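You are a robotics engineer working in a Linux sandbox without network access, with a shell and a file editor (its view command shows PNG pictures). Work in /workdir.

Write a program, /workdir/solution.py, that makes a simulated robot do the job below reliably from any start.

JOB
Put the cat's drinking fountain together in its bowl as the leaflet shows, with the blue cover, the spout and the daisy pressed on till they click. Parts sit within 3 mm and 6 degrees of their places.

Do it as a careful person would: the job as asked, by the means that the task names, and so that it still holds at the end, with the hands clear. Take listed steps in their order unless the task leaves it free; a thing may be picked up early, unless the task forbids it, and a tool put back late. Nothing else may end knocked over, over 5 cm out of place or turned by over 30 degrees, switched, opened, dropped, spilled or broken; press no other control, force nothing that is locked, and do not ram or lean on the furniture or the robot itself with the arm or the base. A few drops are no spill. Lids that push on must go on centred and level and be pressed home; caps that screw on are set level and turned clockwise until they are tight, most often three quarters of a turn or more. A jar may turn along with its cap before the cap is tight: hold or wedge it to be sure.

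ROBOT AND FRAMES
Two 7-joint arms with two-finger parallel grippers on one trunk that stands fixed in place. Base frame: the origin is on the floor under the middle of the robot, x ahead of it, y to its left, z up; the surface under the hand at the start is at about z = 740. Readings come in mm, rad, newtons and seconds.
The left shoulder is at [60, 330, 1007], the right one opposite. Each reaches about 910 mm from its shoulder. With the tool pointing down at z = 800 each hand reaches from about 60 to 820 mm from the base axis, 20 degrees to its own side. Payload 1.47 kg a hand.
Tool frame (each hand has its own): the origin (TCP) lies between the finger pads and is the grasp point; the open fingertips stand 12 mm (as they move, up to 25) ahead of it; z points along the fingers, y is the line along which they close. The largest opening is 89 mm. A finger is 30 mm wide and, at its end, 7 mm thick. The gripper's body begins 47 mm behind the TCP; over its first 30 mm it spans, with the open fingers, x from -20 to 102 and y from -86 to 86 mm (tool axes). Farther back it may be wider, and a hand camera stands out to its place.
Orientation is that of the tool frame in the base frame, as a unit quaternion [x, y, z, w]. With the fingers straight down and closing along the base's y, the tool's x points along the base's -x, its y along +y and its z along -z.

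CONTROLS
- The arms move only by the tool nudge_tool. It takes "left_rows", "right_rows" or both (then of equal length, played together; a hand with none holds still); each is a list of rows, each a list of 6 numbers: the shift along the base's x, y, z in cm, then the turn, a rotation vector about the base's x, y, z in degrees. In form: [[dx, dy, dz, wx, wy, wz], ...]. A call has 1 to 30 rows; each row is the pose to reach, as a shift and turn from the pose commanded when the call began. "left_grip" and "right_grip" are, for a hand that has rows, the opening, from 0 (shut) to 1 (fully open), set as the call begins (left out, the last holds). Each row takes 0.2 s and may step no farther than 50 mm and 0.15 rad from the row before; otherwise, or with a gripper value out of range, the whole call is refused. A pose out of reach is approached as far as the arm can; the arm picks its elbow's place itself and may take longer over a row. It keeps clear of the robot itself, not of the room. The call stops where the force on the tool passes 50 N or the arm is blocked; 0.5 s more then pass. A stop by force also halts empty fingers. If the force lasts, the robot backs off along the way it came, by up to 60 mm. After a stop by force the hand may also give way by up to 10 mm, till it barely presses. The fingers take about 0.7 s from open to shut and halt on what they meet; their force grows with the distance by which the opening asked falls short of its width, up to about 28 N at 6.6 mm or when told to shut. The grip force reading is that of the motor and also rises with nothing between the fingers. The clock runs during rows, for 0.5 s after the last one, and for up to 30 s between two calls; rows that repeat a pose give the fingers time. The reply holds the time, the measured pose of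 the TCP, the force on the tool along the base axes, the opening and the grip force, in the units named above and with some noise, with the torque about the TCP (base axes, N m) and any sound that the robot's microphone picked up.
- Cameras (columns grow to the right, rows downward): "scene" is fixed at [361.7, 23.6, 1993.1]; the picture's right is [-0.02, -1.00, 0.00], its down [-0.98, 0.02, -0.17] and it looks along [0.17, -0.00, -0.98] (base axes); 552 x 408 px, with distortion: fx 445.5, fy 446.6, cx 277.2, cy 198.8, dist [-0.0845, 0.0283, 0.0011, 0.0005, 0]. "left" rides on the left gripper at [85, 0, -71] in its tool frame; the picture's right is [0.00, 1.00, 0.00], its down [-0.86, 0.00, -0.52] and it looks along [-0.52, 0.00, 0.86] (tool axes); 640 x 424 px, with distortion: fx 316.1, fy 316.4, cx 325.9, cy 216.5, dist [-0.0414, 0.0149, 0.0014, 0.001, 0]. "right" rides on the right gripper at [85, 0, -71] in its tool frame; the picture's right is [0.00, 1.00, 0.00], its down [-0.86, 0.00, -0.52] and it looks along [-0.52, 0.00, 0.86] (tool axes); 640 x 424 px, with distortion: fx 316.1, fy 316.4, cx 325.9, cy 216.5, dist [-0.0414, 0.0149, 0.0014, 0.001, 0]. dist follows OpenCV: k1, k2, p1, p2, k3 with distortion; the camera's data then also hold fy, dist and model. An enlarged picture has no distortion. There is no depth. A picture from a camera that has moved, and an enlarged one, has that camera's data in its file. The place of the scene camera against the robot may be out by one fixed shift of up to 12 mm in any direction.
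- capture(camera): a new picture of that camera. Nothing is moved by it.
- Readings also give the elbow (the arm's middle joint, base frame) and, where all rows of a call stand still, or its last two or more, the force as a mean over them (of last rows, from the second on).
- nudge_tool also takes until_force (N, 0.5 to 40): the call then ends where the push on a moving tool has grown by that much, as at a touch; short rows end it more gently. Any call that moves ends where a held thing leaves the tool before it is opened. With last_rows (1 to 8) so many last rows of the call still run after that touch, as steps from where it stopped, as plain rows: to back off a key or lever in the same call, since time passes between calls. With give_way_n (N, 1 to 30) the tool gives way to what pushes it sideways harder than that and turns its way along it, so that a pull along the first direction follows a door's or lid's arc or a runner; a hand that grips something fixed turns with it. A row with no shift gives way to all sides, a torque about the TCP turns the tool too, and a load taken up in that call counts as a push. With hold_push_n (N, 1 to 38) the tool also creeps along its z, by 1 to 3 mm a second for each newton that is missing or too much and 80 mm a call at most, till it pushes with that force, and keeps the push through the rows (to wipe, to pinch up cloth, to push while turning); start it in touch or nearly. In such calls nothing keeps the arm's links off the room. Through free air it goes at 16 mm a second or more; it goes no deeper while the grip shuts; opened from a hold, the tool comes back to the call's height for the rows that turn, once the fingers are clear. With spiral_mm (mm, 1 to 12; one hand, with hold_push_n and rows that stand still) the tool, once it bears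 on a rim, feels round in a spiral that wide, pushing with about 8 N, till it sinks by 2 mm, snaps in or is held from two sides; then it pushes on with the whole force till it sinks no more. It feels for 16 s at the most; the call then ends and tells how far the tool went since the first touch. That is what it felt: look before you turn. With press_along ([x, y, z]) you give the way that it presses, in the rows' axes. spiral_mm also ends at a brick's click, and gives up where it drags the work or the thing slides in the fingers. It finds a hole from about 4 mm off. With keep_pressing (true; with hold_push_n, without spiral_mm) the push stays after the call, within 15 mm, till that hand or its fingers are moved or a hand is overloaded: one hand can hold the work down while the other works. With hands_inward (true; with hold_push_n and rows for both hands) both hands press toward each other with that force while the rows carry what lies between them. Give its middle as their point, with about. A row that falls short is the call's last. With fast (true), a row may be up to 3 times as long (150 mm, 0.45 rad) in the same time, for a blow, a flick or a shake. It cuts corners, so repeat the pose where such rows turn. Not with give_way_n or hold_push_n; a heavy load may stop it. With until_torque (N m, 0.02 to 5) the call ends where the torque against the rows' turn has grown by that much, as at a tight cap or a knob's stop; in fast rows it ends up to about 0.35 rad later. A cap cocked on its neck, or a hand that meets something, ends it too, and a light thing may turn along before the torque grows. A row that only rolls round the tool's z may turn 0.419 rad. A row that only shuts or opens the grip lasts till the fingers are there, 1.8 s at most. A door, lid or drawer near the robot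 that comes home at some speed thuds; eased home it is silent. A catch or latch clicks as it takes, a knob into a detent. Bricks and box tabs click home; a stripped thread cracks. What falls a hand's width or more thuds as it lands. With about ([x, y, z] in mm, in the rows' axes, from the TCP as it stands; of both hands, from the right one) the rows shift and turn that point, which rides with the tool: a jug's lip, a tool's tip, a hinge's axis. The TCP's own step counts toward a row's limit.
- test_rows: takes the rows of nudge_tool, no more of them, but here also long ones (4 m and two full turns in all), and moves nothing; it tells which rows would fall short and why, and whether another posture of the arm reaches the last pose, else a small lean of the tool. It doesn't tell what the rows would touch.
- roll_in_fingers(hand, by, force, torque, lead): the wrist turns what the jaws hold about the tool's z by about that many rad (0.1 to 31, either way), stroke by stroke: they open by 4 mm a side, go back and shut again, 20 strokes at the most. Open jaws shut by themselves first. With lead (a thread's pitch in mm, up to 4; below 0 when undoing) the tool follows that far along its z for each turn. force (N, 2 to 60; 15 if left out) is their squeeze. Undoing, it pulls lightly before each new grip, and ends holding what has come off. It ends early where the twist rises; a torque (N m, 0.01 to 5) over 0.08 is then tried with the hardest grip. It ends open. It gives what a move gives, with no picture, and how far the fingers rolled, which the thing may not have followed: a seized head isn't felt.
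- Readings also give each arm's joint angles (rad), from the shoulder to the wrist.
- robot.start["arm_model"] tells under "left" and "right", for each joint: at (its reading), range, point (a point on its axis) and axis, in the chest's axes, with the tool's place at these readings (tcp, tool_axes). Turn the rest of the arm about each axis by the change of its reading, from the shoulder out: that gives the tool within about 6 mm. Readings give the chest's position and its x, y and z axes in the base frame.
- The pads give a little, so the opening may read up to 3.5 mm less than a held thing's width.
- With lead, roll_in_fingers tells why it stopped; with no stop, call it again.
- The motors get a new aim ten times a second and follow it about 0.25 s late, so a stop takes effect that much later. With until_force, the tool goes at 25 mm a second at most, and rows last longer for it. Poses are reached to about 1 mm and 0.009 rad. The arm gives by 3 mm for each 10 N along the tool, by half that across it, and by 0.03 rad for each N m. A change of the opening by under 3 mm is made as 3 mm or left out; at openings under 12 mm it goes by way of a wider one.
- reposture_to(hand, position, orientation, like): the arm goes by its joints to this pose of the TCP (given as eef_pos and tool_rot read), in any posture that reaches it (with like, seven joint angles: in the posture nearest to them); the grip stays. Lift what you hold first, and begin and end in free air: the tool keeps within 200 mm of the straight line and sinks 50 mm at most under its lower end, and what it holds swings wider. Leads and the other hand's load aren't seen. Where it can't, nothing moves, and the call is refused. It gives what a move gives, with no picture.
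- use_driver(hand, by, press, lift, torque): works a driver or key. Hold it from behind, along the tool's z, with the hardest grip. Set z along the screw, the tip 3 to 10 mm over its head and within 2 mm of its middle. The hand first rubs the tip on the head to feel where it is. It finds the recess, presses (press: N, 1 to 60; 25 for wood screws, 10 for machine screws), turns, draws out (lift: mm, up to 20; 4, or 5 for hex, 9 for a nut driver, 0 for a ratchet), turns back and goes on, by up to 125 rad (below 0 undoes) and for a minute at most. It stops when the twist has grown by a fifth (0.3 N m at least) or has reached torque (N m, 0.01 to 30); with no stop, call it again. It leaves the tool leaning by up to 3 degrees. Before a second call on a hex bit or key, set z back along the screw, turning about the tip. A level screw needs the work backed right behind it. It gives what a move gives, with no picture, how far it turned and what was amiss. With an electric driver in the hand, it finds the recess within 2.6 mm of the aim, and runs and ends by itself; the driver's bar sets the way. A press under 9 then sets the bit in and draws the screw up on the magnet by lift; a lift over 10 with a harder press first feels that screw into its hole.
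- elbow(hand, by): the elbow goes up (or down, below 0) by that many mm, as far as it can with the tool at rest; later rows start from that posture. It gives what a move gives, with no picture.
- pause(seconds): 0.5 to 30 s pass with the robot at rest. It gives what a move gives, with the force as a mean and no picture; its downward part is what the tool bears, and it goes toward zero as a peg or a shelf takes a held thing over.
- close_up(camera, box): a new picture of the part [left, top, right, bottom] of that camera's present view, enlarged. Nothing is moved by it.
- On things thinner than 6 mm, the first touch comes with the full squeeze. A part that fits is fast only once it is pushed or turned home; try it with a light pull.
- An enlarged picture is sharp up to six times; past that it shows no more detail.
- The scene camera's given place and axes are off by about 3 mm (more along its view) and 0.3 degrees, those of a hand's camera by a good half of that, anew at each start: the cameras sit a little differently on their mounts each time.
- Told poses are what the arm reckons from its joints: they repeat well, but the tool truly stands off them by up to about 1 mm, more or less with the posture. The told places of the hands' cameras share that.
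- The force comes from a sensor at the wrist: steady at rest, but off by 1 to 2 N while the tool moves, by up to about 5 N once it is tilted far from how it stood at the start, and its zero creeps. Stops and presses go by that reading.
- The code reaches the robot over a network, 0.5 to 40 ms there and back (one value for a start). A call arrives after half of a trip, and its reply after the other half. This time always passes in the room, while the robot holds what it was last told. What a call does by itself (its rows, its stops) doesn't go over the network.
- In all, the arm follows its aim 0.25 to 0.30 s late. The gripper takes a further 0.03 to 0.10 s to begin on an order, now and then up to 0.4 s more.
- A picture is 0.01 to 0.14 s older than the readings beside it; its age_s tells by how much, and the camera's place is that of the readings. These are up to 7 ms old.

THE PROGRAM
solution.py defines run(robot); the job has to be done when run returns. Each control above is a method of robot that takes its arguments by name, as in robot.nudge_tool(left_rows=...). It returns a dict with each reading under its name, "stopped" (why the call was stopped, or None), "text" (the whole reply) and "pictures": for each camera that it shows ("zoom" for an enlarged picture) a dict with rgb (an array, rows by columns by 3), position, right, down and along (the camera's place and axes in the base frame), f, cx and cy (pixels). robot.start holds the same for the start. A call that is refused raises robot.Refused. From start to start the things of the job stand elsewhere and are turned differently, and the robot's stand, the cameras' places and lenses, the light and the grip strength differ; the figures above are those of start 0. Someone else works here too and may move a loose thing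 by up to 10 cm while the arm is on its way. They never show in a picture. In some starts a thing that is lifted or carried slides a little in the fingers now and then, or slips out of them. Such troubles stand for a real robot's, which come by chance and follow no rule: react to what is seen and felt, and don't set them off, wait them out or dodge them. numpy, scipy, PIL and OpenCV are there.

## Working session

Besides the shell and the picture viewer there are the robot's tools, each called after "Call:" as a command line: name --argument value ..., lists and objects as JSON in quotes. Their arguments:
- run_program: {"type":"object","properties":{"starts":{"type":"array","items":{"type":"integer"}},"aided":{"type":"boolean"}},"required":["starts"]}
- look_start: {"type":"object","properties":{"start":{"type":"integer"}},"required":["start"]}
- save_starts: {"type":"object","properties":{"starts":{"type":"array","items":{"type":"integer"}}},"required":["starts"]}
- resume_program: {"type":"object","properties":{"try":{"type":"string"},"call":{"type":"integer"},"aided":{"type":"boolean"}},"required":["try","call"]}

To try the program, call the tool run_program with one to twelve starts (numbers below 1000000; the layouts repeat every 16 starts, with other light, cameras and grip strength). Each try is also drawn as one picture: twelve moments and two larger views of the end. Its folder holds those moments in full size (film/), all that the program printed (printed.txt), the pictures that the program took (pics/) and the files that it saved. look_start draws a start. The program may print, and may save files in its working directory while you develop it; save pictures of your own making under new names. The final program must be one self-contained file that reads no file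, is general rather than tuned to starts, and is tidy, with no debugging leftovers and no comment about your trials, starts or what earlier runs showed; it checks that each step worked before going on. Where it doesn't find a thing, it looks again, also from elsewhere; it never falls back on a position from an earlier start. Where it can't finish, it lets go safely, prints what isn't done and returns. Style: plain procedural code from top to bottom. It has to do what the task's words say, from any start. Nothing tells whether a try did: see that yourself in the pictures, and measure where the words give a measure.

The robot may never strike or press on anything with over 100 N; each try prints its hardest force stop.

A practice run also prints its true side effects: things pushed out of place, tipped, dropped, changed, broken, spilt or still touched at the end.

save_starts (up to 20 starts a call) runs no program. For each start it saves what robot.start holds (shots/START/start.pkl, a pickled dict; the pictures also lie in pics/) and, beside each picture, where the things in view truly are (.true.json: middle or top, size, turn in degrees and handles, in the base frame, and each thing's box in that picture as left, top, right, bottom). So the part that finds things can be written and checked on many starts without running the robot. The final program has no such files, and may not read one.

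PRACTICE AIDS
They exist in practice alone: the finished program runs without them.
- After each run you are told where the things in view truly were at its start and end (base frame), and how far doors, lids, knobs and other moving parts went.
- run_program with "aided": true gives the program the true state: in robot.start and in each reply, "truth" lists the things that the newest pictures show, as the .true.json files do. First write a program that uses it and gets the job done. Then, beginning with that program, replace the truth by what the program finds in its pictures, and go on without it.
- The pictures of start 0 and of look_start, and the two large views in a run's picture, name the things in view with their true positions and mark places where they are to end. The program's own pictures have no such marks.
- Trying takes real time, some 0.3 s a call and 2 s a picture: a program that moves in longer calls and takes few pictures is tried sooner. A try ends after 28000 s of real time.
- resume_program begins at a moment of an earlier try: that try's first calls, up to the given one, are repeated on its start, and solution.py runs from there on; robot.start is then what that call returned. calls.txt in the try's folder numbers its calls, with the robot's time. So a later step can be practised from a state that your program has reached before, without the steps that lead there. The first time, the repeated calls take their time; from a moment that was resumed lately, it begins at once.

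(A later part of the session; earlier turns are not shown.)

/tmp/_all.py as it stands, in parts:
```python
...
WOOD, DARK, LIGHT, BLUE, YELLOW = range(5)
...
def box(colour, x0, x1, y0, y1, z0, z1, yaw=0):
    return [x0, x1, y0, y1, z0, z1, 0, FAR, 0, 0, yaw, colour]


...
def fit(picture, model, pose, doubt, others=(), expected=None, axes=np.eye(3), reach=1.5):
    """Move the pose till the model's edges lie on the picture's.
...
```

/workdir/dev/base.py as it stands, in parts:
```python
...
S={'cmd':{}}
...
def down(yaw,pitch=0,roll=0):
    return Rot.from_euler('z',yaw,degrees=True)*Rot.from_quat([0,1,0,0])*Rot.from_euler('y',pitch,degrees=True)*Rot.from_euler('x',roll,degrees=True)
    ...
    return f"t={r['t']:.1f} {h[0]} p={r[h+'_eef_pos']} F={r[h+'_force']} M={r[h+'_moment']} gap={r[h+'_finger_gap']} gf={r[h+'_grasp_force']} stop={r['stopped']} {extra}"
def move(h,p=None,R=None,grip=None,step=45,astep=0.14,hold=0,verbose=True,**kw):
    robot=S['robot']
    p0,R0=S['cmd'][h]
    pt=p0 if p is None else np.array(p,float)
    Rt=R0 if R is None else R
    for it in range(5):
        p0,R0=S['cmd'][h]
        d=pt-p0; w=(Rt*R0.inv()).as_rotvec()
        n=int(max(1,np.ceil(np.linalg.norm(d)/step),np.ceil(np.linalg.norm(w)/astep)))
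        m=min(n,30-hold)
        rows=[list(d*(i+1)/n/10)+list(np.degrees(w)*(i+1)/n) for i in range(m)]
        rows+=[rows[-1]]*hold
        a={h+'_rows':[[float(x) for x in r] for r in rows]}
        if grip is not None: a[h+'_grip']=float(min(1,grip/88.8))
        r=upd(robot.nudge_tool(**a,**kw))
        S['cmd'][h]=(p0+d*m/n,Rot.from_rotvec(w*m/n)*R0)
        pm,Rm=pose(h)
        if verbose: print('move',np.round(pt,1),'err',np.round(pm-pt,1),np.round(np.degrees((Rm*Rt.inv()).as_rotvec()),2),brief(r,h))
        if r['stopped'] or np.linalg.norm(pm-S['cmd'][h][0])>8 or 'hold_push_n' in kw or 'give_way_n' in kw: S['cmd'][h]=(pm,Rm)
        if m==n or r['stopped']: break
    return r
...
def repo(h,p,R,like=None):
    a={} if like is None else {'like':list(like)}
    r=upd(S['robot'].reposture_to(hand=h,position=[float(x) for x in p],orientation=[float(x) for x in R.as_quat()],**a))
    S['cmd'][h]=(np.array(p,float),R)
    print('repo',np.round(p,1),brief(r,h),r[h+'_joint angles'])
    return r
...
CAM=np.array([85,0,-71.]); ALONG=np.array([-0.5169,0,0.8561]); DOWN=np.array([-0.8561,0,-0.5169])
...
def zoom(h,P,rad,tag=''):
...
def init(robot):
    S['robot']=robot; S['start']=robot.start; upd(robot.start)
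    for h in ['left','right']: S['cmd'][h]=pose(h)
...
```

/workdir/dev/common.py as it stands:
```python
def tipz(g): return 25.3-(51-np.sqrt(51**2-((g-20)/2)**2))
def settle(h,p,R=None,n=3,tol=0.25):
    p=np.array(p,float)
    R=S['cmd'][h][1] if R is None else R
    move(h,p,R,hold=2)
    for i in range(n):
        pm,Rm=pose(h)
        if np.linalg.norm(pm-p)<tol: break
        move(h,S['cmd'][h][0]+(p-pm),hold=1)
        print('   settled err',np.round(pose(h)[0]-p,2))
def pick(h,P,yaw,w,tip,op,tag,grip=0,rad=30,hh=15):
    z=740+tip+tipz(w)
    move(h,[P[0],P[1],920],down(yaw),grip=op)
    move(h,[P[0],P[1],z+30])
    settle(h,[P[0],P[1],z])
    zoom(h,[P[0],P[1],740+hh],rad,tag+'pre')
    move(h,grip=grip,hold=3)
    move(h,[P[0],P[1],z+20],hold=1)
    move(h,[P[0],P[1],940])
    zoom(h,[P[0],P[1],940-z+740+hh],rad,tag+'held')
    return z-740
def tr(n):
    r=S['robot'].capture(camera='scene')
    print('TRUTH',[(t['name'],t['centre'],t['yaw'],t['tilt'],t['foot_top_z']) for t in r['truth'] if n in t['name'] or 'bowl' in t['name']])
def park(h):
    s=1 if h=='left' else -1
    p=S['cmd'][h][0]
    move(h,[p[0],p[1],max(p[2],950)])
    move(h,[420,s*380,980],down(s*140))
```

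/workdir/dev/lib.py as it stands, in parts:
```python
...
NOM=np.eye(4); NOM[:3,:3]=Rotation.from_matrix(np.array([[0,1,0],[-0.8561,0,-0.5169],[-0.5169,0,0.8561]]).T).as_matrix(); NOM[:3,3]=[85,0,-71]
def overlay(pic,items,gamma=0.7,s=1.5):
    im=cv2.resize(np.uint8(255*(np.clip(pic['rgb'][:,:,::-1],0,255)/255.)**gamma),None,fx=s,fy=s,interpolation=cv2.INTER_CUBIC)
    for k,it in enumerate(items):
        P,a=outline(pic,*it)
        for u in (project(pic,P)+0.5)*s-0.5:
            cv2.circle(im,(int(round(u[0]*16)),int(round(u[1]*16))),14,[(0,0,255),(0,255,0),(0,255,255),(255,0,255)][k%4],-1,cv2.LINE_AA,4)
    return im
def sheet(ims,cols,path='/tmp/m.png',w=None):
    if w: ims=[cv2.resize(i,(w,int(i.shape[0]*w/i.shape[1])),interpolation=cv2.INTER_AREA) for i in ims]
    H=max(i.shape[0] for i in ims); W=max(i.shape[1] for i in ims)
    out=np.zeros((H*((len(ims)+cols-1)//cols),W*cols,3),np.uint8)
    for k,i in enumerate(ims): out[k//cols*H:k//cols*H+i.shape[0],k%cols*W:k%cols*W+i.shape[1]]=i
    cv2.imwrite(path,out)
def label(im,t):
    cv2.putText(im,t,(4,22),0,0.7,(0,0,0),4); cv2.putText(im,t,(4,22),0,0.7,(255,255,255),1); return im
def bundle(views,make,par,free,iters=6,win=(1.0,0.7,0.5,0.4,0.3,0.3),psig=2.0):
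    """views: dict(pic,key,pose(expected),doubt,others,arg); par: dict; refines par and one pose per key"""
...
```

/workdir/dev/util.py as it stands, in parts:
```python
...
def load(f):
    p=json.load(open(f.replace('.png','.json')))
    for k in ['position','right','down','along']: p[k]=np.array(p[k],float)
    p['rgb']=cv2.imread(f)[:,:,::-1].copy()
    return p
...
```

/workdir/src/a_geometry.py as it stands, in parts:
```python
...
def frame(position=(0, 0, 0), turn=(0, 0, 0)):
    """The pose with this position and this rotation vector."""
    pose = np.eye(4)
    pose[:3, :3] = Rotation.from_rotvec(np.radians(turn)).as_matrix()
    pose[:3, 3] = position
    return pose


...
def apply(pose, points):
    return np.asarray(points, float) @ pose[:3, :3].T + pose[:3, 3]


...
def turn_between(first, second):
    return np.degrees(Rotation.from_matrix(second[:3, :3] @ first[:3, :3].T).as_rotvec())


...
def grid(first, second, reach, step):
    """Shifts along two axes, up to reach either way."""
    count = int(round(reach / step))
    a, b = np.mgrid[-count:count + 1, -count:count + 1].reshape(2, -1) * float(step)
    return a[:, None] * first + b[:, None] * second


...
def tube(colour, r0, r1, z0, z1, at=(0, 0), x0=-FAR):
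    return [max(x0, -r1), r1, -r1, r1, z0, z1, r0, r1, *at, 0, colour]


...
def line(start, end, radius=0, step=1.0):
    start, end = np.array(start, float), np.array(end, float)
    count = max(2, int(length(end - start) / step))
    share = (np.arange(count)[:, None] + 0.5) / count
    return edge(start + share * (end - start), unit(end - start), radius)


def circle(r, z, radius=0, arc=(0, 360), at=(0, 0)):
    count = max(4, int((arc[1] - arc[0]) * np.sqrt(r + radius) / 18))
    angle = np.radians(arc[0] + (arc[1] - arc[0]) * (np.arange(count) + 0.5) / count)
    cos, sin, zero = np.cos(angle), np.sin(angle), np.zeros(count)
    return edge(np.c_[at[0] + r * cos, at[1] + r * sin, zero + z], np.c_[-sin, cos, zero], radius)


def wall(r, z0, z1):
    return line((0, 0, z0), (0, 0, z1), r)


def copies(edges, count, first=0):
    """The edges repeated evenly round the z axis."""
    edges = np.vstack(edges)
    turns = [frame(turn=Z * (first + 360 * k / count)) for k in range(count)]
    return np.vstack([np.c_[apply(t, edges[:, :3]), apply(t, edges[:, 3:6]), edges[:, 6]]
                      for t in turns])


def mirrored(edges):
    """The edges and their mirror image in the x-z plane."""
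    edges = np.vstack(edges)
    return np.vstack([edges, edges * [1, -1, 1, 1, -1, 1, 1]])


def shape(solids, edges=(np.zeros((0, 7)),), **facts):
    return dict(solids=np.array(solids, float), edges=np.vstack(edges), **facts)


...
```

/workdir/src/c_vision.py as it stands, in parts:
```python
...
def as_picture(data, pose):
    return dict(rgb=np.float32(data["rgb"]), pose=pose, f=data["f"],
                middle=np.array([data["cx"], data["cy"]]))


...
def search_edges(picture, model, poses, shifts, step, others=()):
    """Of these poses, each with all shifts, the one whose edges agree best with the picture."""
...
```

View /workdir/start0/pics/000_scene.png

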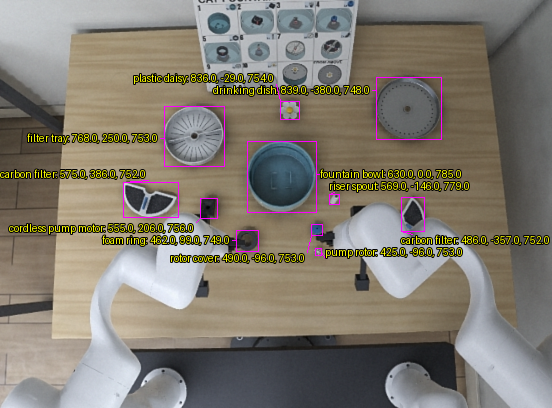

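```bash
cd /workdir; cat > /tmp/s.py <<'E'
exec(open('/workdir/dev/lib.py').read())
fs=sorted(glob.glob('runs/007_start4/z*.png'))
sheet([label(cv2.imread(f),f.split('/')[-1][:-4]) for f in fs],5,w=400)
E
python3 /tmp/s.py; python3 -c "
import json;d=json.load(open('/workdir/runs/007_start4/z04_motorover.json'));print(d)"
```

```text
{'position': [714.6, 99.7, 872.4], 'right': [0.0032, -1.0, -0.0003], 'down': [-0.8567, -0.0029, 0.5158], 'along': [-0.5158, -0.0014, -0.8567], 'f': 561.4, 'cx': 324.9, 'cy': 152.6, 'age_s': 0.053, 'left_eef_pos': [630.2, 99.2, 800.6], 'left_tool_rot': [1.0, 0.002, 0.001, 0.0], 'left_finger_gap': 49.9, 'right_eef_pos': [400.0, -399.9, 999.9], 'right_tool_rot': [0.866, 0.501, 0.001, 0.0], 'right_finger_gap': 88.7, 'hand': 'left', 'truth': [{'name': 'cordless pump motor', 'centre': [630.0, 99.0, 780.0], 'size': [50.0, 40.0, 33.0], 'yaw': 90.0, 'tilt': 0, 'foot_top_z': [763.0, 796.0]}, {'name': 'pump rotor', 'centre': [409.0, 125.0, 753.0], 'size': [20.0, 18.0, 26.0], 'yaw': -124.0, 'tilt': 0, 'foot_top_z': [740.0, 766.0]}, {'name': 'foam ring', 'centre': [374.0, -136.0, 749.0], 'size': [58.0, 58.0, 18.0], 'yaw': 86.0, 'tilt': 0, 'foot_top_z': [740.0, 758.0]}, {'name': 'filter tray', 'centre': [735.0, 455.0, 753.0], 'size': [171.0, 171.0, 26.0], 'yaw': -118.0, 'tilt': 0, 'foot_top_z': [740.0, 766.0]}, {'name': 'carbon filter', 'centre': [520.0, 307.0, 752.0], 'size': [78.0, 161.0, 24.0], 'yaw': 153.0, 'tilt': 0, 'foot_top_z': [740.0, 764.0]}, {'name': 'carbon filter', 'centre': [473.0, -307.0, 752.0], 'size': [78.0, 161.0, 24.0], 'yaw': 60.0, 'tilt': 0, 'foot_top_z': [740.0, 764.0]}, {'name': 'drinking dish', 'centre': [769.0, -248.0, 748.0], 'size': [192.0, 192.0, 16.0], 'yaw': 64.0, 'tilt': 0, 'foot_top_z': [740.0, 756.0]}, {'name': 'rotor cover',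 'centre': [470.0, 121.0, 753.0], 'size': [30.0, 30.0, 27.0], 'yaw': -130.0, 'tilt': 0, 'foot_top_z': [740.0, 767.0]}, {'name': 'riser spout', 'centre': [568.0, -74.0, 779.0], 'size': [19.0, 19.0, 78.0], 'yaw': -117.0, 'tilt': 0, 'foot_top_z': [740.0, 818.0]}, {'name': 'plastic daisy', 'centre': [435.0, -28.0, 754.0], 'size': [54.0, 54.0, 28.0], 'yaw': -57.0, 'tilt': 0, 'foot_top_z': [740.0, 768.0]}, {'name': 'fountain bowl', 'centre': [630.0, 100.0, 785.0], 'size': [184.0, 184.0, 90.0], 'yaw': -90.0, 'tilt': 0, 'foot_top_z': [740.0, 830.0]}, {'name': 'leaflet', 'centre': [991.0, 130.0, 873.0], 'size': [420.0, 193.0, 265.0], 'yaw': -89.0, 'tilt': 0, 'foot_top_z': [740.0, 1005.0]}]}
```

View /tmp/m.png

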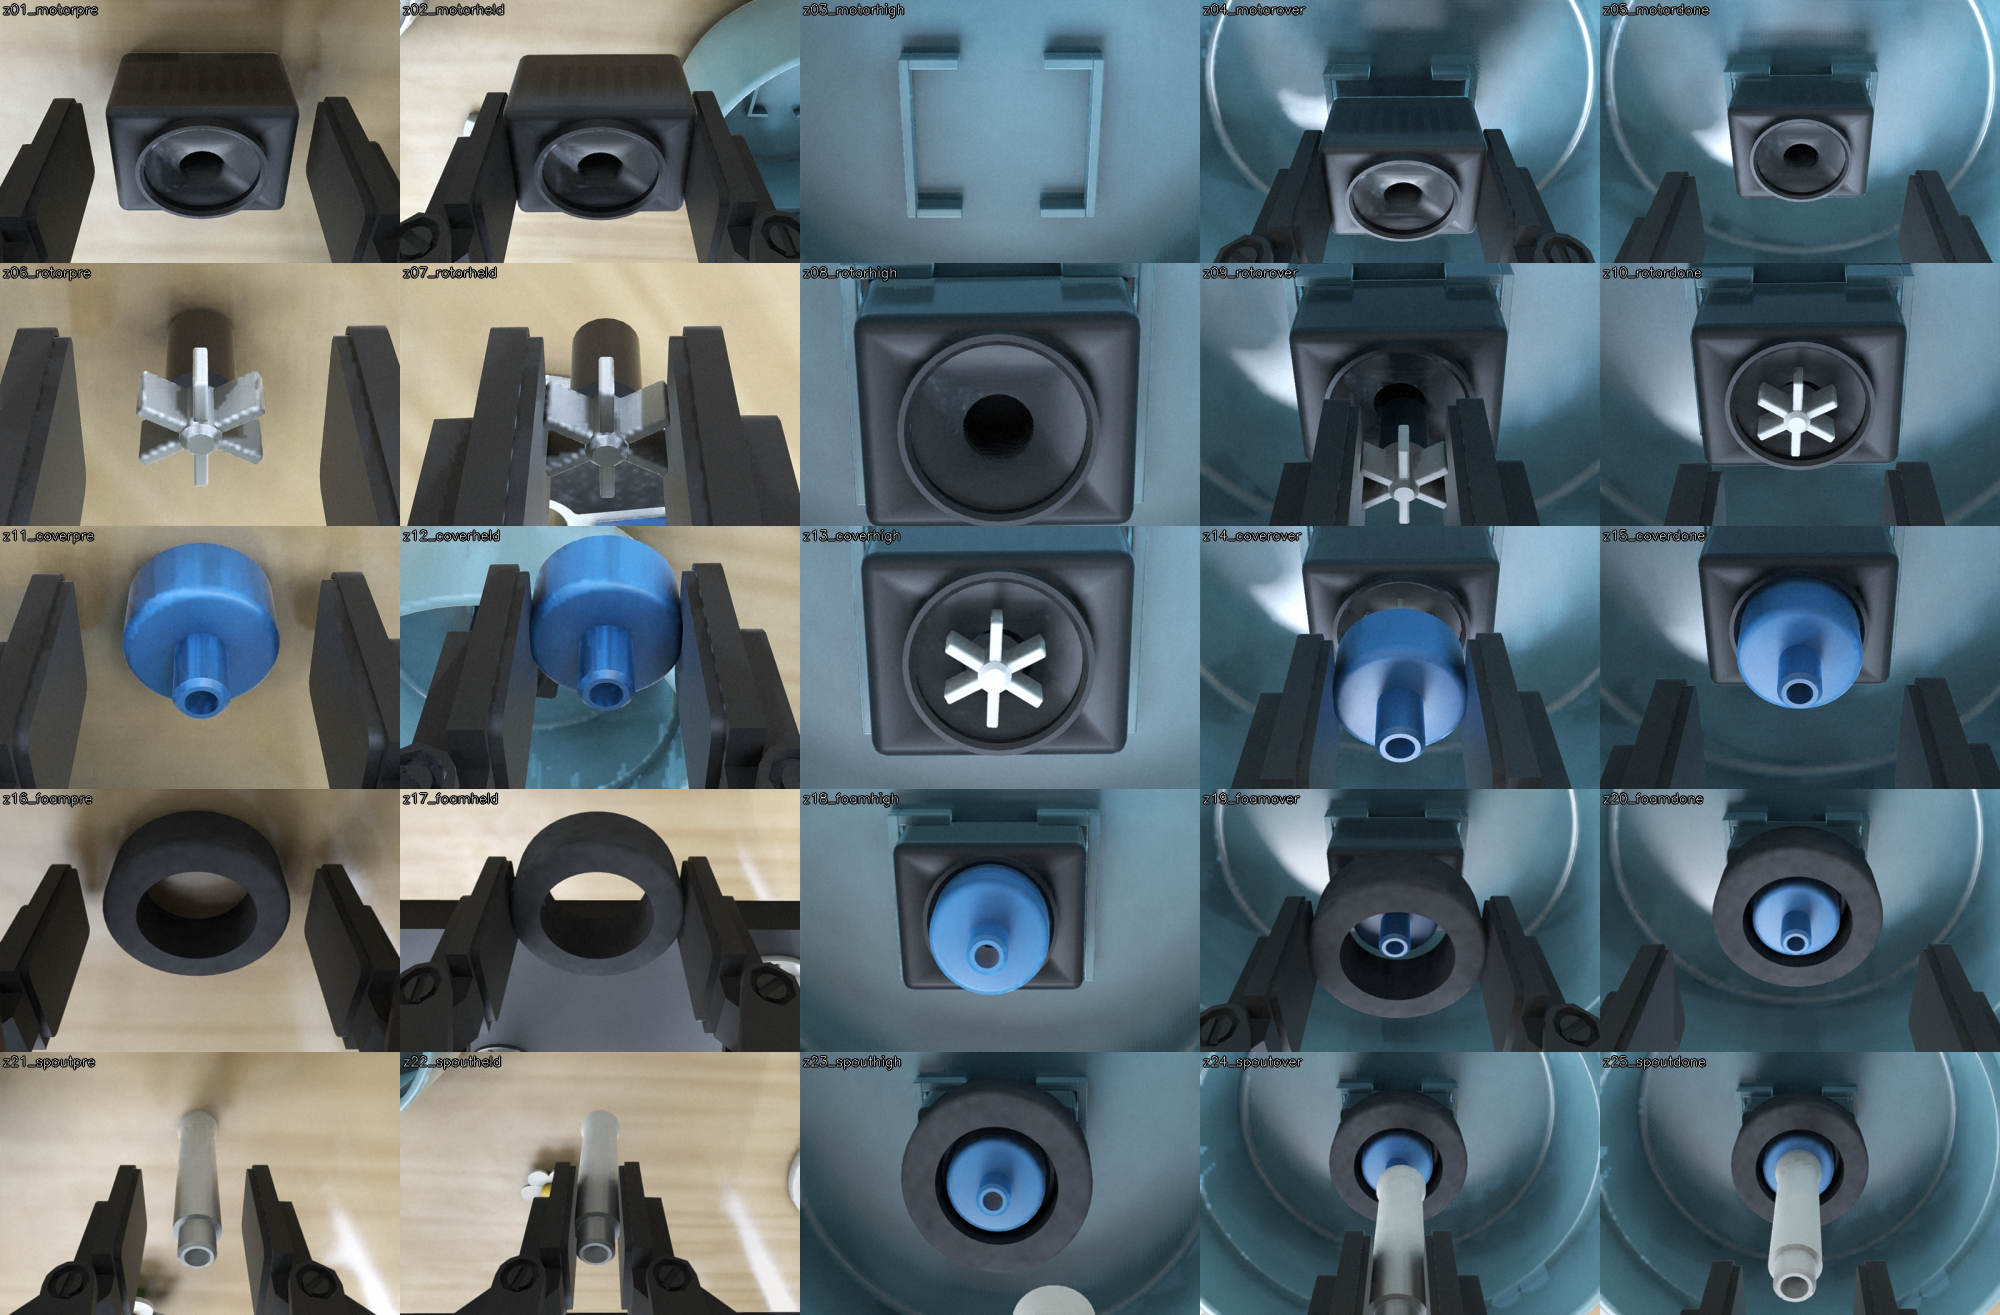

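```bash
cd /workdir; cat > /tmp/s.py <<'E'
exec(open('/workdir/dev/lib.py').read())
fs=sorted(glob.glob('runs/008_start4/z*.png'))[:10]+sorted(glob.glob('runs/009_start4/z*.png'))[4:]
sheet([label(cv2.imread(f),f.split('/')[-1][:-4]) for f in fs],5,w=400)
E
python3 /tmp/s.py
```

```text
(no output)
```

View /tmp/m.png

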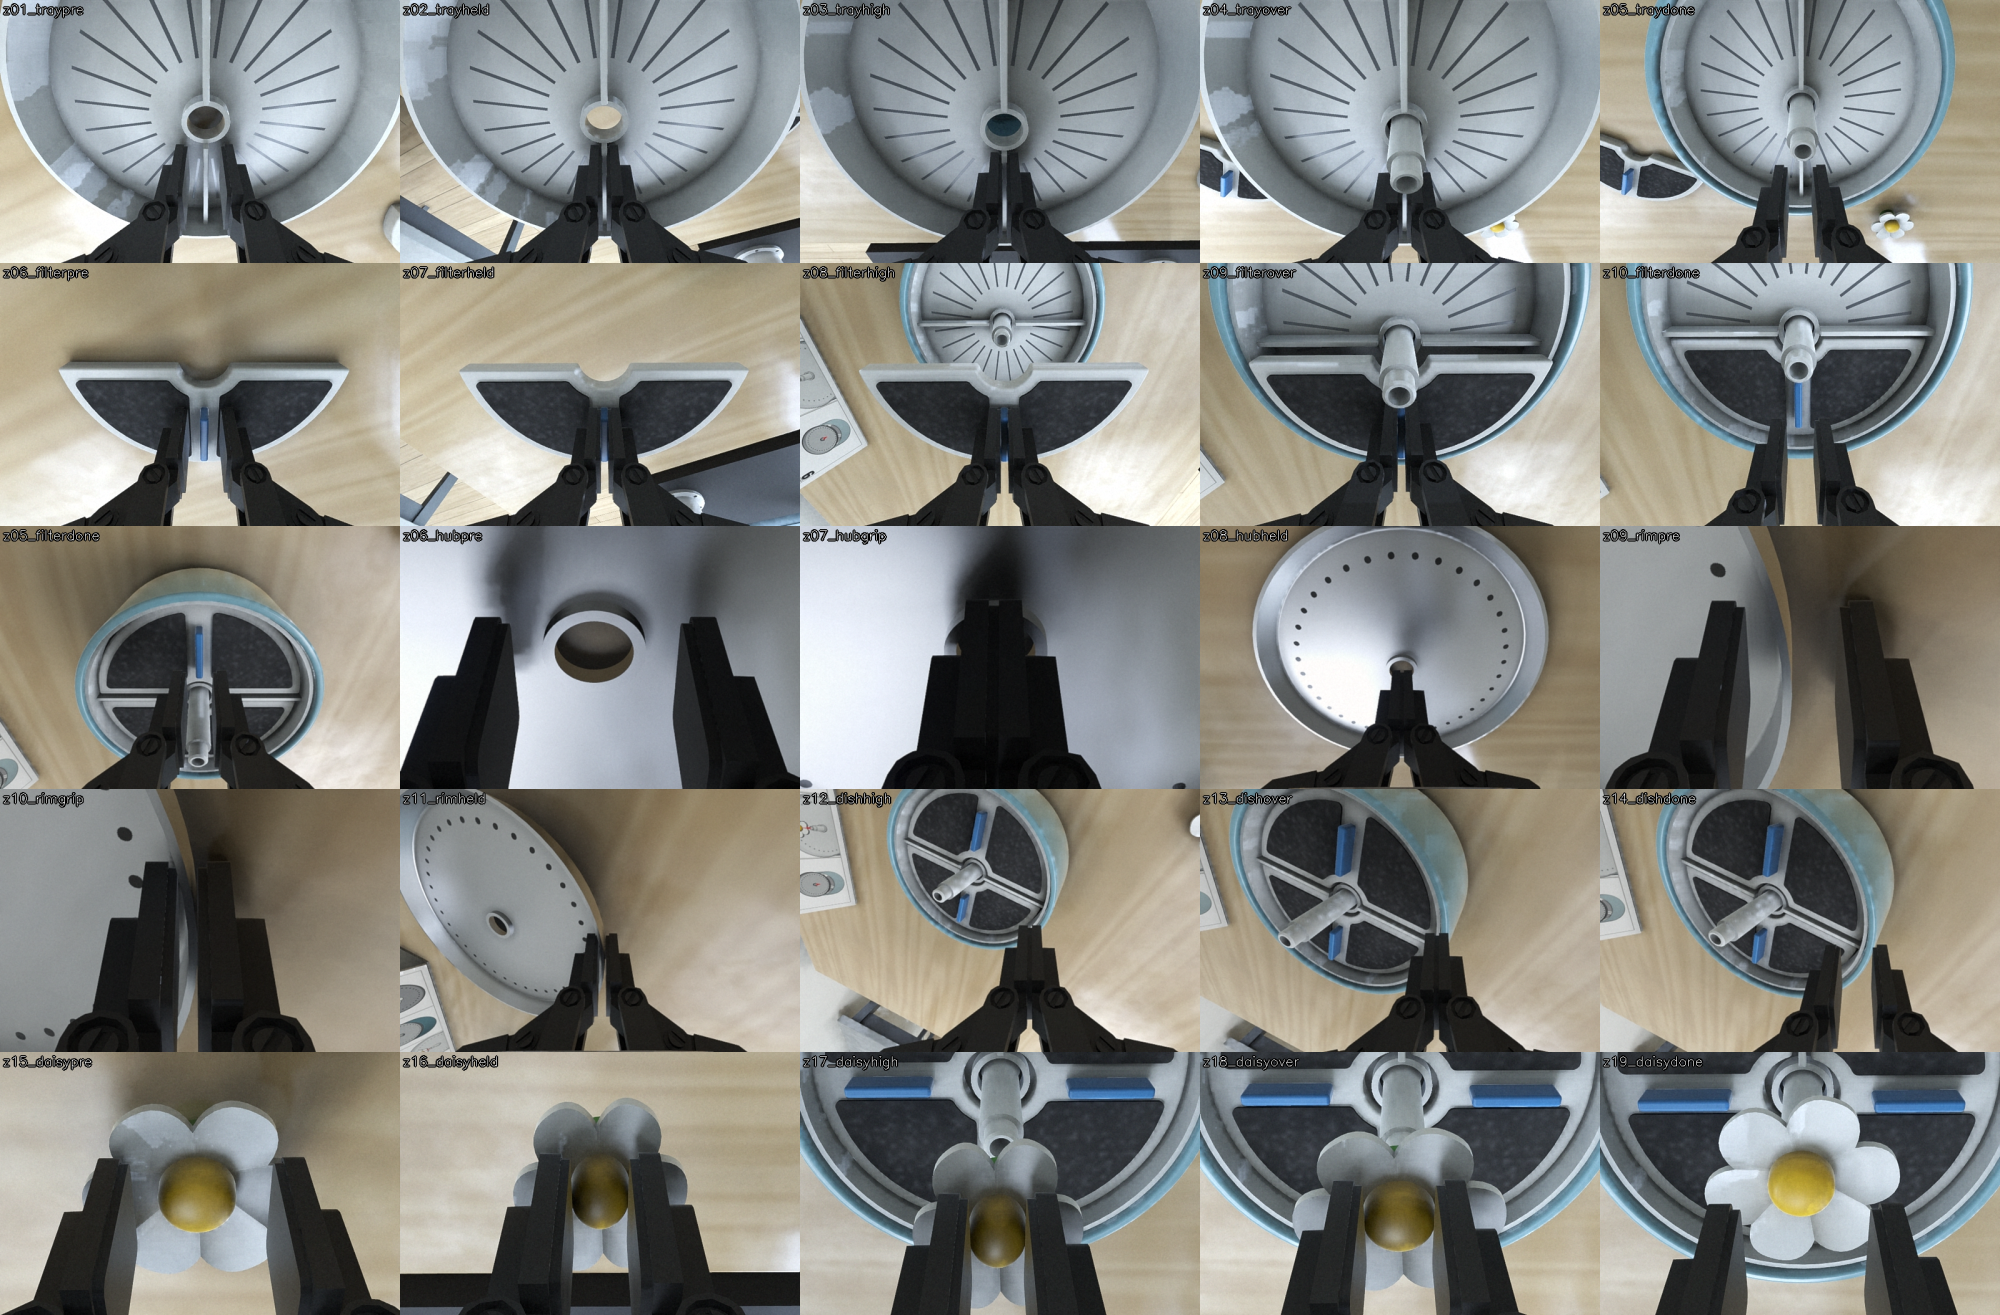

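```bash
cd /workdir; cat > dev/t_fing.py <<'E'
exec(open('/workdir/dev/lib.py').read())
def make(p,gap):
    g=gap/2+p['g0']; tip=25.3-(p['L']-np.sqrt(p['L']**2-((gap-p['gc'])/2)**2))
    e=[line((p['w']-p['r'],g+2.5,tip-p['r']),(p['w']-p['r'],g+6.3,tip-p['r']),p['r'],0.3),
       line((p['w'],g+p['t'],tip-3),(p['w'],g+p['t'],tip-22),0,0.7),
       line((-11,g,tip-p['d']),(11,g,tip-p['d'])),
       line((-p['pw'],g,tip-5),(-p['pw'],g,tip-30)),
       line((p['pw']-p['r2'],g+0.3,tip-p['d']-p['r2']),(p['pw']-p['r2'],g+1.5,tip-p['d']-p['r2']),p['r2'],0.3),
       line((p['pw'],g,tip-5),(p['pw'],g,tip-30)),
       line((p['w2'],g+9,tip-p['s']),(p['w2'],g+12,tip-p['s']),0,0.3),
       line((p['w2'],g+p['t2'],tip-p['s']-2),(p['w2'],g+p['t2'],tip-p['s']-12),0,0.7)]
    return shape([box(DARK,-13,13,g+1,g+6,-15,tip-2),box(DARK,-13,13,-g-6,-g-1,-15,tip-2)],[mirrored(e)])
par=dict(g0=0,L=51,gc=20,w=16,r=3,t=7,w2=14,t2=13,s=18,d=1,pw=15,r2=3)
if __name__=='__main__':
    views=[]
    for f in sorted(glob.glob('/workdir/runs/015*/data.pkl')):
        d=pickle.load(open(f,'rb'))
        for x in d['fing']:
            h=x['h']; pic=as_picture(x['pic'],NOM)
            views.append(dict(pic=pic,key=(f,h),pose=np.eye(4),doubt=[1.7,1.7,1.7,.2,.2,.2],arg=x['r'][h+'_finger_gap']))
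    for v in views[1::3]:
        m=make(par,v['arg']); T=search_edges(v['pic'],m,[np.eye(4)],grid(X,Y,5,0.5),0.5); T,q=fit(v['pic'],m,T,v['doubt'],expected=np.eye(4))
        for u in views:
            if u['key']==v['key']: u['init']=T
    par,cur=bundle(views,make,par,['w2','t2','s'],win=(3,2,1.5,1,0.7))
    for v in views: v['init']=cur[v['key']]
    par,cur=bundle(views,make,par,list(par),psig=1.0)
    A=np.array([np.r_[T[:3,3],turn_between(np.eye(4),T)] for T in cur.values()]); print(A,A.mean(0),A.std(0))
    sheet([overlay(v['pic'],[(make(par,v['arg']),cur[v['key']])]) for v in views[6:9]+views[10:11]],2)
E
python3 dev/t_fing.py
```

```text
w2=7.92(0.03) t2=13.98(0.01) s=10.99(0.04) share 0.92
g0=0.01(0.00) L=55.23(0.31) gc=18.19(0.14) w=15.83(0.03) r=3.20(0.15) t=6.97(0.01) w2=7.70(0.04) t2=13.97(0.01) s=10.99(0.11) d=0.88(0.10) pw=14.65(0.01) r2=2.87(0.02) share 0.93
[[ 1.26  1.96 -2.27 -0.    0.08 -0.03]
 [ 0.91  0.96 -3.02 -0.09  0.07  0.23]
 [-0.18  0.82 -0.01  0.23  0.08  0.02]
 [ 0.67  0.44 -2.44  0.02  0.16  0.11]
 [-0.38 -0.46 -2.99  0.1  -0.02  0.07]
 [-2.76  0.65  1.66  0.03 -0.06  0.2 ]
 [-1.11 -2.39 -1.88  0.1  -0.29 -0.08]
 [ 3.8  -0.72 -3.77  0.   -0.08 -0.02]
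 [-1.65  1.86 -2.4   0.19 -0.04 -0.08]
 [ 3.49  0.01 -4.95 -0.07 -0.04  0.32]
 [ 1.65 -0.01 -1.78  0.12 -0.13 -0.03]
 [-0.31  1.53 -0.91 -0.03 -0.12  0.13]] [ 0.45  0.39 -2.06  0.05 -0.03  0.07] [1.86 1.17 1.65 0.1  0.11 0.13]
```

View /tmp/m.png

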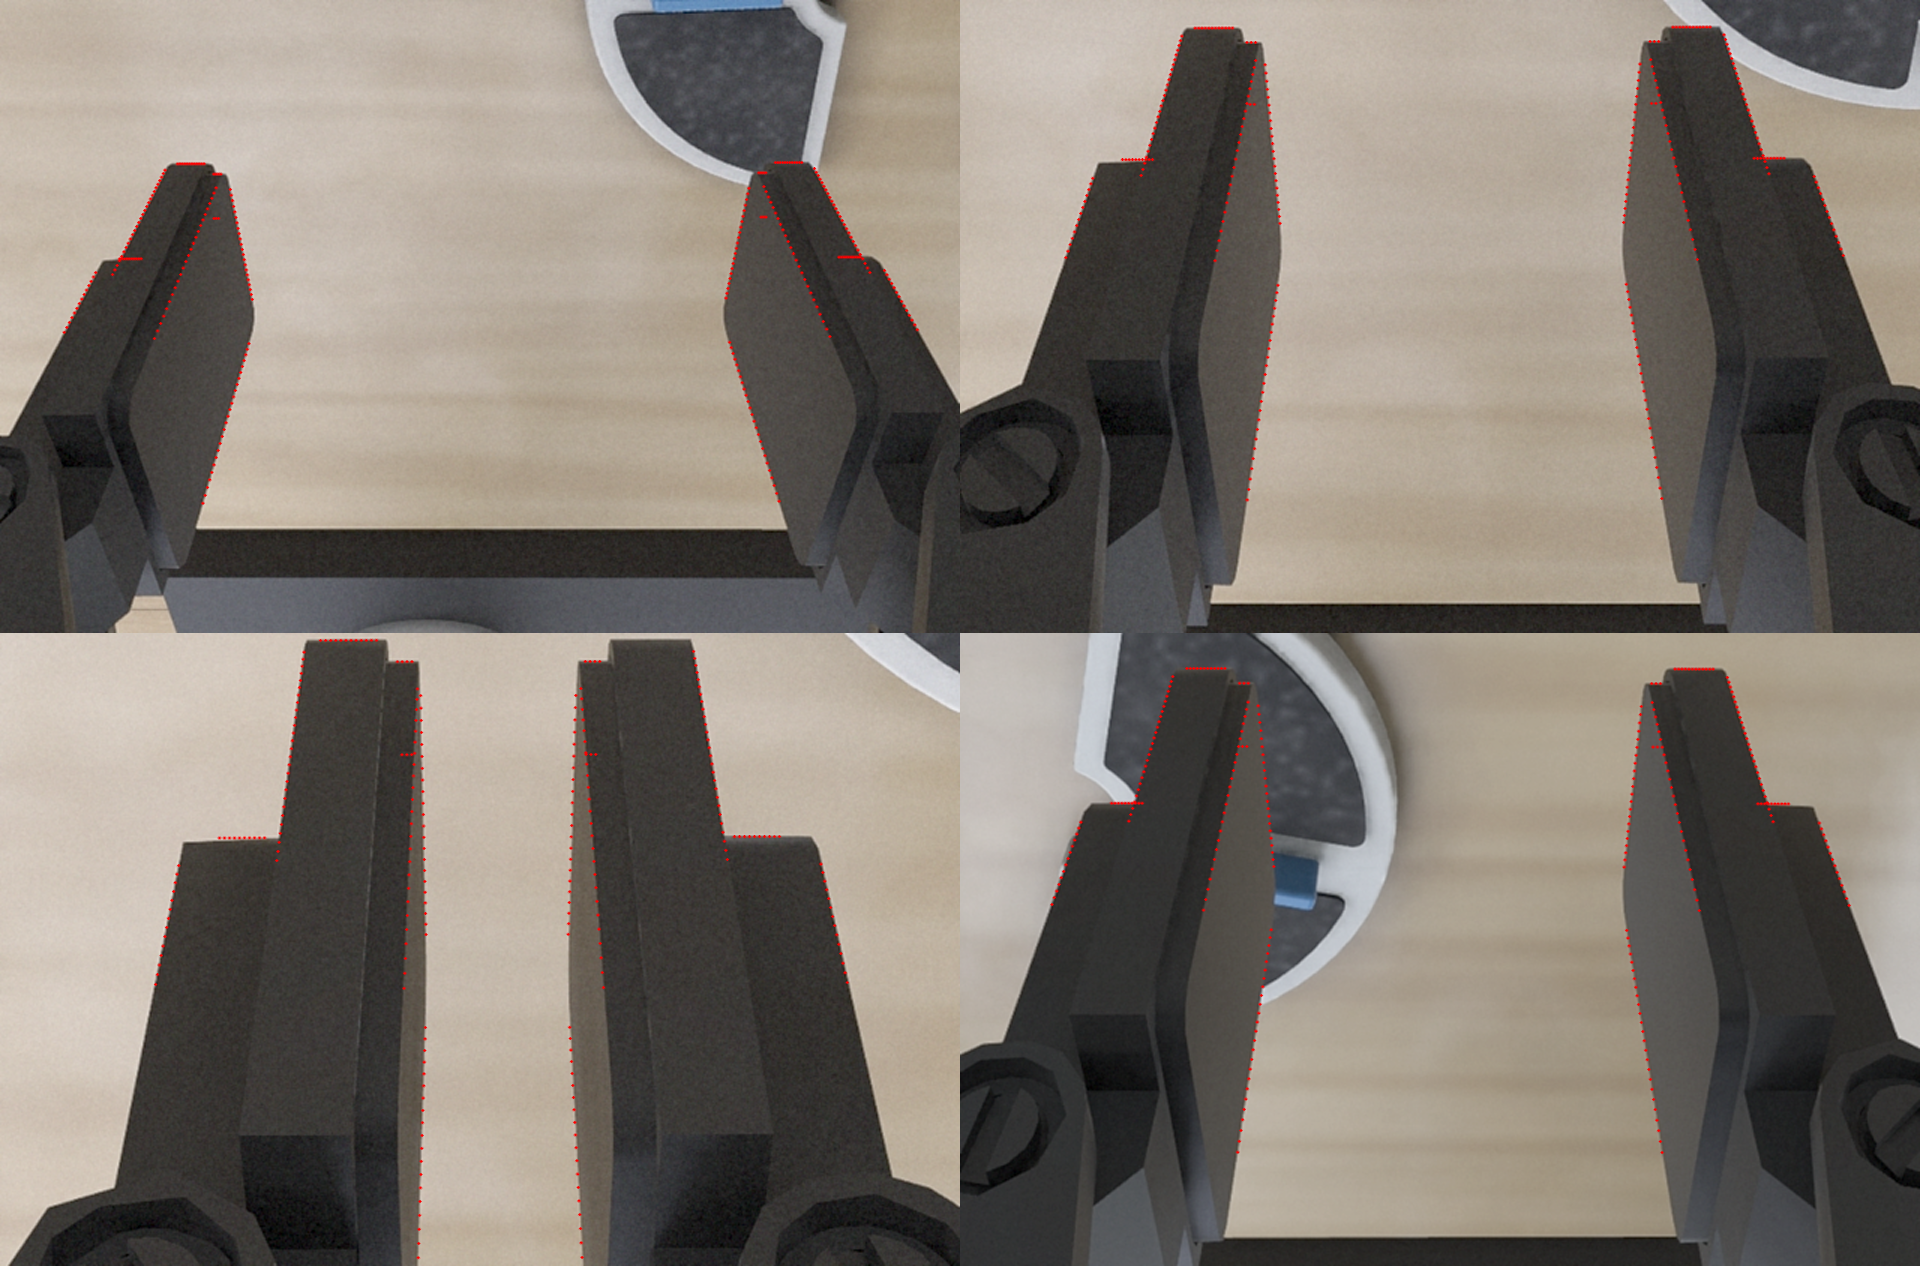

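```bash
cd /workdir; cat > src/b_models.py <<'E'


# ---------------------------------------------------------------- the gripper

def tip(gap):
    """How far the fingertips stand ahead of the TCP at this opening."""
    return np.sqrt(55.2 ** 2 - (gap - 18.2) ** 2 / 4) - 29.9


def fingers(gap):
    """Both fingers with their links, in the tool frame."""
    y, z = gap / 2, tip(gap)
    solids = [box(DARK, -half, half, *sorted([side * y, side * (y + thick)]), z - back, z - front)
              for side in (1, -1)
              for half, thick, front, back in ((16, 7, 0, 41), (8, 14, 11, 41), (17, 30, 36, 75))]
    return shape(solids, [mirrored([
        line((12.65, y + 2.5, z - 3.2), (12.65, y + 6.3, z - 3.2), 3.2, 0.3),
        line((15.85, y + 7, z - 3), (15.85, y + 7, z - 19), 0, 0.7),
        line((7.7, y + 14, z - 13), (7.7, y + 14, z - 23), 0, 0.7),
        line((7.7, y + 10, z - 11), (7.7, y + 13, z - 11), 0, 0.3),
        line((-11, y, z - 0.9), (11, y, z - 0.9)),
        line((-14.65, y, z - 5), (-14.65, y, z - 30)),
        line((14.65, y, z - 5), (14.65, y, z - 30))])])
E
cat > dev/parts.py <<'E'
def m_motor(p,a=None):
    r=p['r']; x,y,h=p['x']-r,p['y']-r,p['h']-r
    e=[copies([line((-x,y,h),(x,y,h),r,1.5),line((x,-y,h),(x,y,h),r,1.5),line((x,y,r),(x,y,h),r,1.5),line((x,-y,r),(x,-y,h),r,1.5)],2),
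       circle(p['ro'],p['hc']),circle(p['ri'],p['hc']),circle(p['rw'],p['hw'])]
    return shape([box(DARK,-x-r,x+r,-y,y,0,h),box(DARK,-x,x,-y-r,y+r,0,h),box(DARK,-x,x,-y,y,0,h+r),tube(DARK,p['ri'],p['ro'],30,p['hc'])],e)
P_motor=dict(r=2.5,x=25,y=20,h=30,ro=17.6,ri=15.6,hc=33,rw=6.2,hw=30)
def m_rotor(p,a=None):
    t,R,h=p['t'],p['R'],p['h']
    e=[wall(p['rm'],1,15),circle(p['rm'],p['z0']),copies([mirrored([line((3.5,t,h),(R-0.5,t,h),0,0.8),line((R,t,17),(R,t,h-0.5),0,1.2)]),line((R,-0.5,h),(R,0.5,h),0,0.4)],6)]
    return shape([tube(DARK,0,p['rm'],0,16),tube(LIGHT,0,2.7,16,26)]+[box(LIGHT,-R,R,-t,t,16,h,k) for k in (0,60,120)],e)
P_rotor=dict(rm=5.5,z0=0,t=0.9,R=10,h=24.5)
def m_cover(p,a=None):
    r=p['r']
    e=[circle(p['R'],p['z0']),wall(p['R'],1,13),circle(p['R']-r,p['h']-r,r),wall(p['rn'],16,25),circle(p['rt'],p['H']),circle(p['rb'],p['H'])]
    return shape([tube(BLUE,0,p['R'],0,p['h']-r),tube(BLUE,0,p['R']-r,0,p['h']),tube(BLUE,0,p['rt'],15,p['H']),tube(BLUE,0,p['rn'],15,p['H']-1)],e)
P_cover=dict(R=15,z0=0,r=1.5,h=15,rn=5,rt=4.5,H=27,rb=3)
def m_foam(p,a=None):
    r=p['r']; q=p['q']
    e=[circle(p['R']-r,r,r),wall(p['R'],3,15),circle(p['R']-r,p['h']-r,r),circle(p['ri']+q,p['h']-q,q),circle(p['ri']+q,q,q)]
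    return shape([tube(DARK,p['ri'],p['R'],r,p['h']-r),tube(DARK,p['ri']+q,p['R']-r,0,p['h'])],e)
P_foam=dict(R=29,ri=18.5,h=18,r=2,q=0.8)
def m_spout(p,a=None):
    e=[circle(p['rf'],p['z0']),wall(p['rf'],1,5),wall(p['R'],10,66),circle(p['R'],p['h']),wall(p['rp'],69,76),circle(p['rt'],p['H']),circle(p['rb'],p['H'])]
    return shape([tube(LIGHT,0,p['rf'],0,5),tube(LIGHT,0,p['R'],0,p['h']),tube(LIGHT,0,p['rp'],60,p['H']-1),tube(LIGHT,0,p['rt'],60,p['H'])],e)
P_spout=dict(rf=9.5,z0=0,R=8,h=68,rp=6,rt=5.5,H=78,rb=4)
def m_tray(p,a=None):
    t=p['t']
    e=[circle(p['R'],p['h']),circle(p['ri'],p['h']),circle(p['R0'],0),circle(p['ro'],p['hh']),circle(p['rb'],p['hh']),circle(p['rb'],p['zb']),
       copies([line((t,16,p['hd']),(t,78,p['hd']),0,2),line((-t,16,p['hd']),(-t,78,p['hd']),0,2)],2)]
    return shape([tube(LIGHT,p['ri'],p['R'],0,p['h']),tube(LIGHT,p['rb'],p['ri'],0,3),tube(LIGHT,p['rb'],p['ro'],0,p['hh']),box(LIGHT,-t,t,12,83,0,p['hd']),box(LIGHT,-t,t,-83,-12,0,p['hd'])],e)
P_tray=dict(R=85.5,R0=85.5,ri=82.5,h=26,ro=13,rb=10,hh=12,t=1.5,hd=18,zb=0)
def m_filter(p,a=None):
    h,x,t,hp=p['h'],p['x'],p['t'],p['hp']
    e=[mirrored([circle(p['R'],h,0,(0,86)),circle(p['R'],0,0,(0,86)),line((x,18,h),(x,78,h),0,3),line((x,18,0),(x,78,0),0,3),circle(p['rn'],h,0,(0,70)),
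        circle(p['Rp'],hp,0,(10,78)),line((p['xp'],24,hp),(p['xp'],68,hp),0,2),line((24,p['yp'],hp),(68,p['yp'],hp),0,2),
        line((p['t0']+2,t,p['H']),(p['t1']-2,t,p['H']),0,2)])]
    return shape([tube(LIGHT,p['rn'],p['R'],0,h-0.1,x0=x),box(BLUE,p['t0'],p['t1'],-t,t,h,p['H'])],e)
P_filter=dict(R=81,h=9.5,x=3,rn=15.5,Rp=75,hp=9.5,xp=9,yp=7,t=2,t0=25,t1=60,H=24)
def m_dish(p,a=None):
    e=[circle(p['R'],p['h']),circle(p['ro'],p['hh']),circle(p['rb'],p['hh']),circle(p['rb'],p['zb']),circle(p['rf'],p['hf'])]
    return shape([tube(LIGHT,p['rb'],90,0,2.5),tube(LIGHT,p['rb'],p['ro'],0,p['hh']),tube(LIGHT,91.5,93,3,9),tube(LIGHT,94,p['R'],9,p['h'])],e)
P_dish=dict(R=96,h=16,ro=11.75,rb=9,hh=6,zb=0,rf=88,hf=3)
def m_daisy(p,a=None):
    pet=circle(p['rp'],0,0,(-100,100)); T=frame((p['c'],0,p['h']),(0,-p['tl'],0)); pet[:,0]*=p['el']
    pet=np.c_[apply(T,pet[:,:3]),pet[:,3:6]@T[:3,:3].T,pet[:,6]]
    e=[copies([pet],6,p['ph']),circle(p['rk']-p['r'],p['H']-p['r'],p['r'])]
    return shape([tube(DARK,0,10,0,13),tube(LIGHT,0,20,13,15),tube(YELLOW,0,p['rk'],15,p['H']-p['r']),tube(YELLOW,0,p['rk']-p['r'],15,p['H']-1)],e)
P_daisy=dict(rp=10,c=19,h=19,tl=15,el=1.0,ph=0,rk=9.5,r=6,H=28)
def m_bowl(p,a=None):
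    r=p['r']; x,y,t,h,g=p['x'],p['y'],p['t'],p['hc'],p['g']
    bar=[line((x,-y,h),(x,y,h),0,2),line((x+t,-y-t,h),(x+t,y+t,h),0,2),mirrored([line((g,y,h),(x,y,h),0,2),line((g,y+t,h),(x+t,y+t,h),0,2),line((g,y,h),(g,y+t,h))])]
    e=[circle(p['R']-r,p['h']-r,r),copies(bar,2)]
    return shape([tube(BLUE,p['R']-2*r,p['R'],60,p['h']-r),tube(BLUE,80,88,0,60),tube(BLUE,0,85,0,8)],e)
P_bowl=dict(R=92,h=90,r=2.5,x=26,y=21,t=3,hc=14,g=12.5)
NAMES=dict(motor='cordless pump motor',rotor='pump rotor',cover='rotor cover',foam='foam ring',spout='riser spout',tray='filter tray',filter='carbon filter',dish='drinking dish',daisy='plastic daisy',bowl='fountain bowl')
def true_pose(kind,t):
    T=frame([t['centre'][0],t['centre'][1],t['foot_top_z'][0]],Z*t['yaw'])
    return T@frame([-42,0,0]) if kind=='filter' else T
E
cat > dev/e12.py <<'E'
import pickle
def run(robot):
    init(robot)
    D=[]
    def snap(h,P,rad,tag):
        z=zoom(h,P,rad)
        D.append(dict(h=h,tag=tag,pic=z,p=S['r'][h+'_eef_pos'],q=S['r'][h+'_tool_rot'],gap=S['r'][h+'_finger_gap']))
    T=robot.start['truth']
    for h,s in (('left',1),('right',-1)):
        repo(h,[430,s*300,1010],down(s*120),[0.3,-0.5,-0.4,2.4,-0.2,1.25,-1.0])
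        repo(h,[200,s*490,1000],down(s*229),[-0.49,-1.01,-0.245,2.67,-0.21,1.47,0.25])
    T=robot.capture(camera='scene')['truth']
    for h,s in (('left',1),('right',-1)):
        move(h,[430,s*300,980],down(s*180),grip=36,hold=2)
        z=robot.close_up(camera=h,box=[205,240,445,398])['pictures']['zoom']
        D.append(dict(h=h,tag='cal',pic=z,p=S['r'][h+'_eef_pos'],q=S['r'][h+'_tool_rot'],gap=S['r'][h+'_finger_gap']))
        move(h,grip=88)
        for k,t in enumerate(T):
            if t['name']=='leaflet' or (t['centre'][1]>=0)!=(s>0): continue
            C=np.array(t['centre'],float); big=max(t['size'])>150
            a=np.degrees(np.arctan2(C[1]-s*330,C[0]-60))
            for b,el,d in [(-100,59,170),(0,59,170),(100,59,170),(50,80,200),(-50,75,200)]:
                R=down(a+180+b,-(el-59)*1.0) if False else down(a+180+b,PS*(el-59))
                dist=d+(110 if big else 0)
                p=C-R.apply(ALONG)*dist-R.apply(CAM)
                if np.hypot(p[0]-T0(T)[0],p[1]-T0(T)[1])<190 and p[2]<880: p=p-R.apply(ALONG)*(880-p[2])/np.sin(np.radians(el))
                elif p[2]<845 and not big: p=p-R.apply(ALONG)*(845-p[2])/np.sin(np.radians(el))
                if np.hypot(p[0]-60,p[1]-s*330)>715: continue
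                c=S['cmd'][h][0]
                if np.linalg.norm(c[:2]-p[:2])>20:
                    move(h,[c[0],c[1],max(c[2],900)],verbose=False)
                    mid=down(a+180+(b+S.get('b',0))/2)
                    move(h,[(c[0]+p[0])/2,(c[1]+p[1])/2,max(p[2],900)],mid,verbose=False)
                    move(h,[p[0],p[1],max(p[2],900)],R,verbose=False)
                S['b']=b
                move(h,p,R,hold=2,verbose=False)
                snap(h,C,max(t['size'])*0.62+3,k)
                if 'bowl' in t['name']: snap(h,[C[0],C[1],752],40,k)
        c=S['cmd'][h][0]; move(h,[c[0],c[1],980],verbose=False); S['b']=0
        repo(h,[200,s*490,1000],down(s*229),[-0.49,-1.01,-0.245,2.67,-0.21,1.47,0.25])
    pickle.dump(dict(D=D,T=T),open('data.pkl','wb'))
def T0(T): return [t for t in T if 'bowl' in t['name']][0]['centre']
PS=1 if down(0,10).apply(ALONG)[2]<down(0).apply(ALONG)[2] else -1
E
cat dev/base.py dev/common.py dev/e12.py > solution.py; sed -i 's/^    print(.repo.*$/    pass/; s/verbose=True/verbose=False/' solution.py
```

```text
(no output)
```

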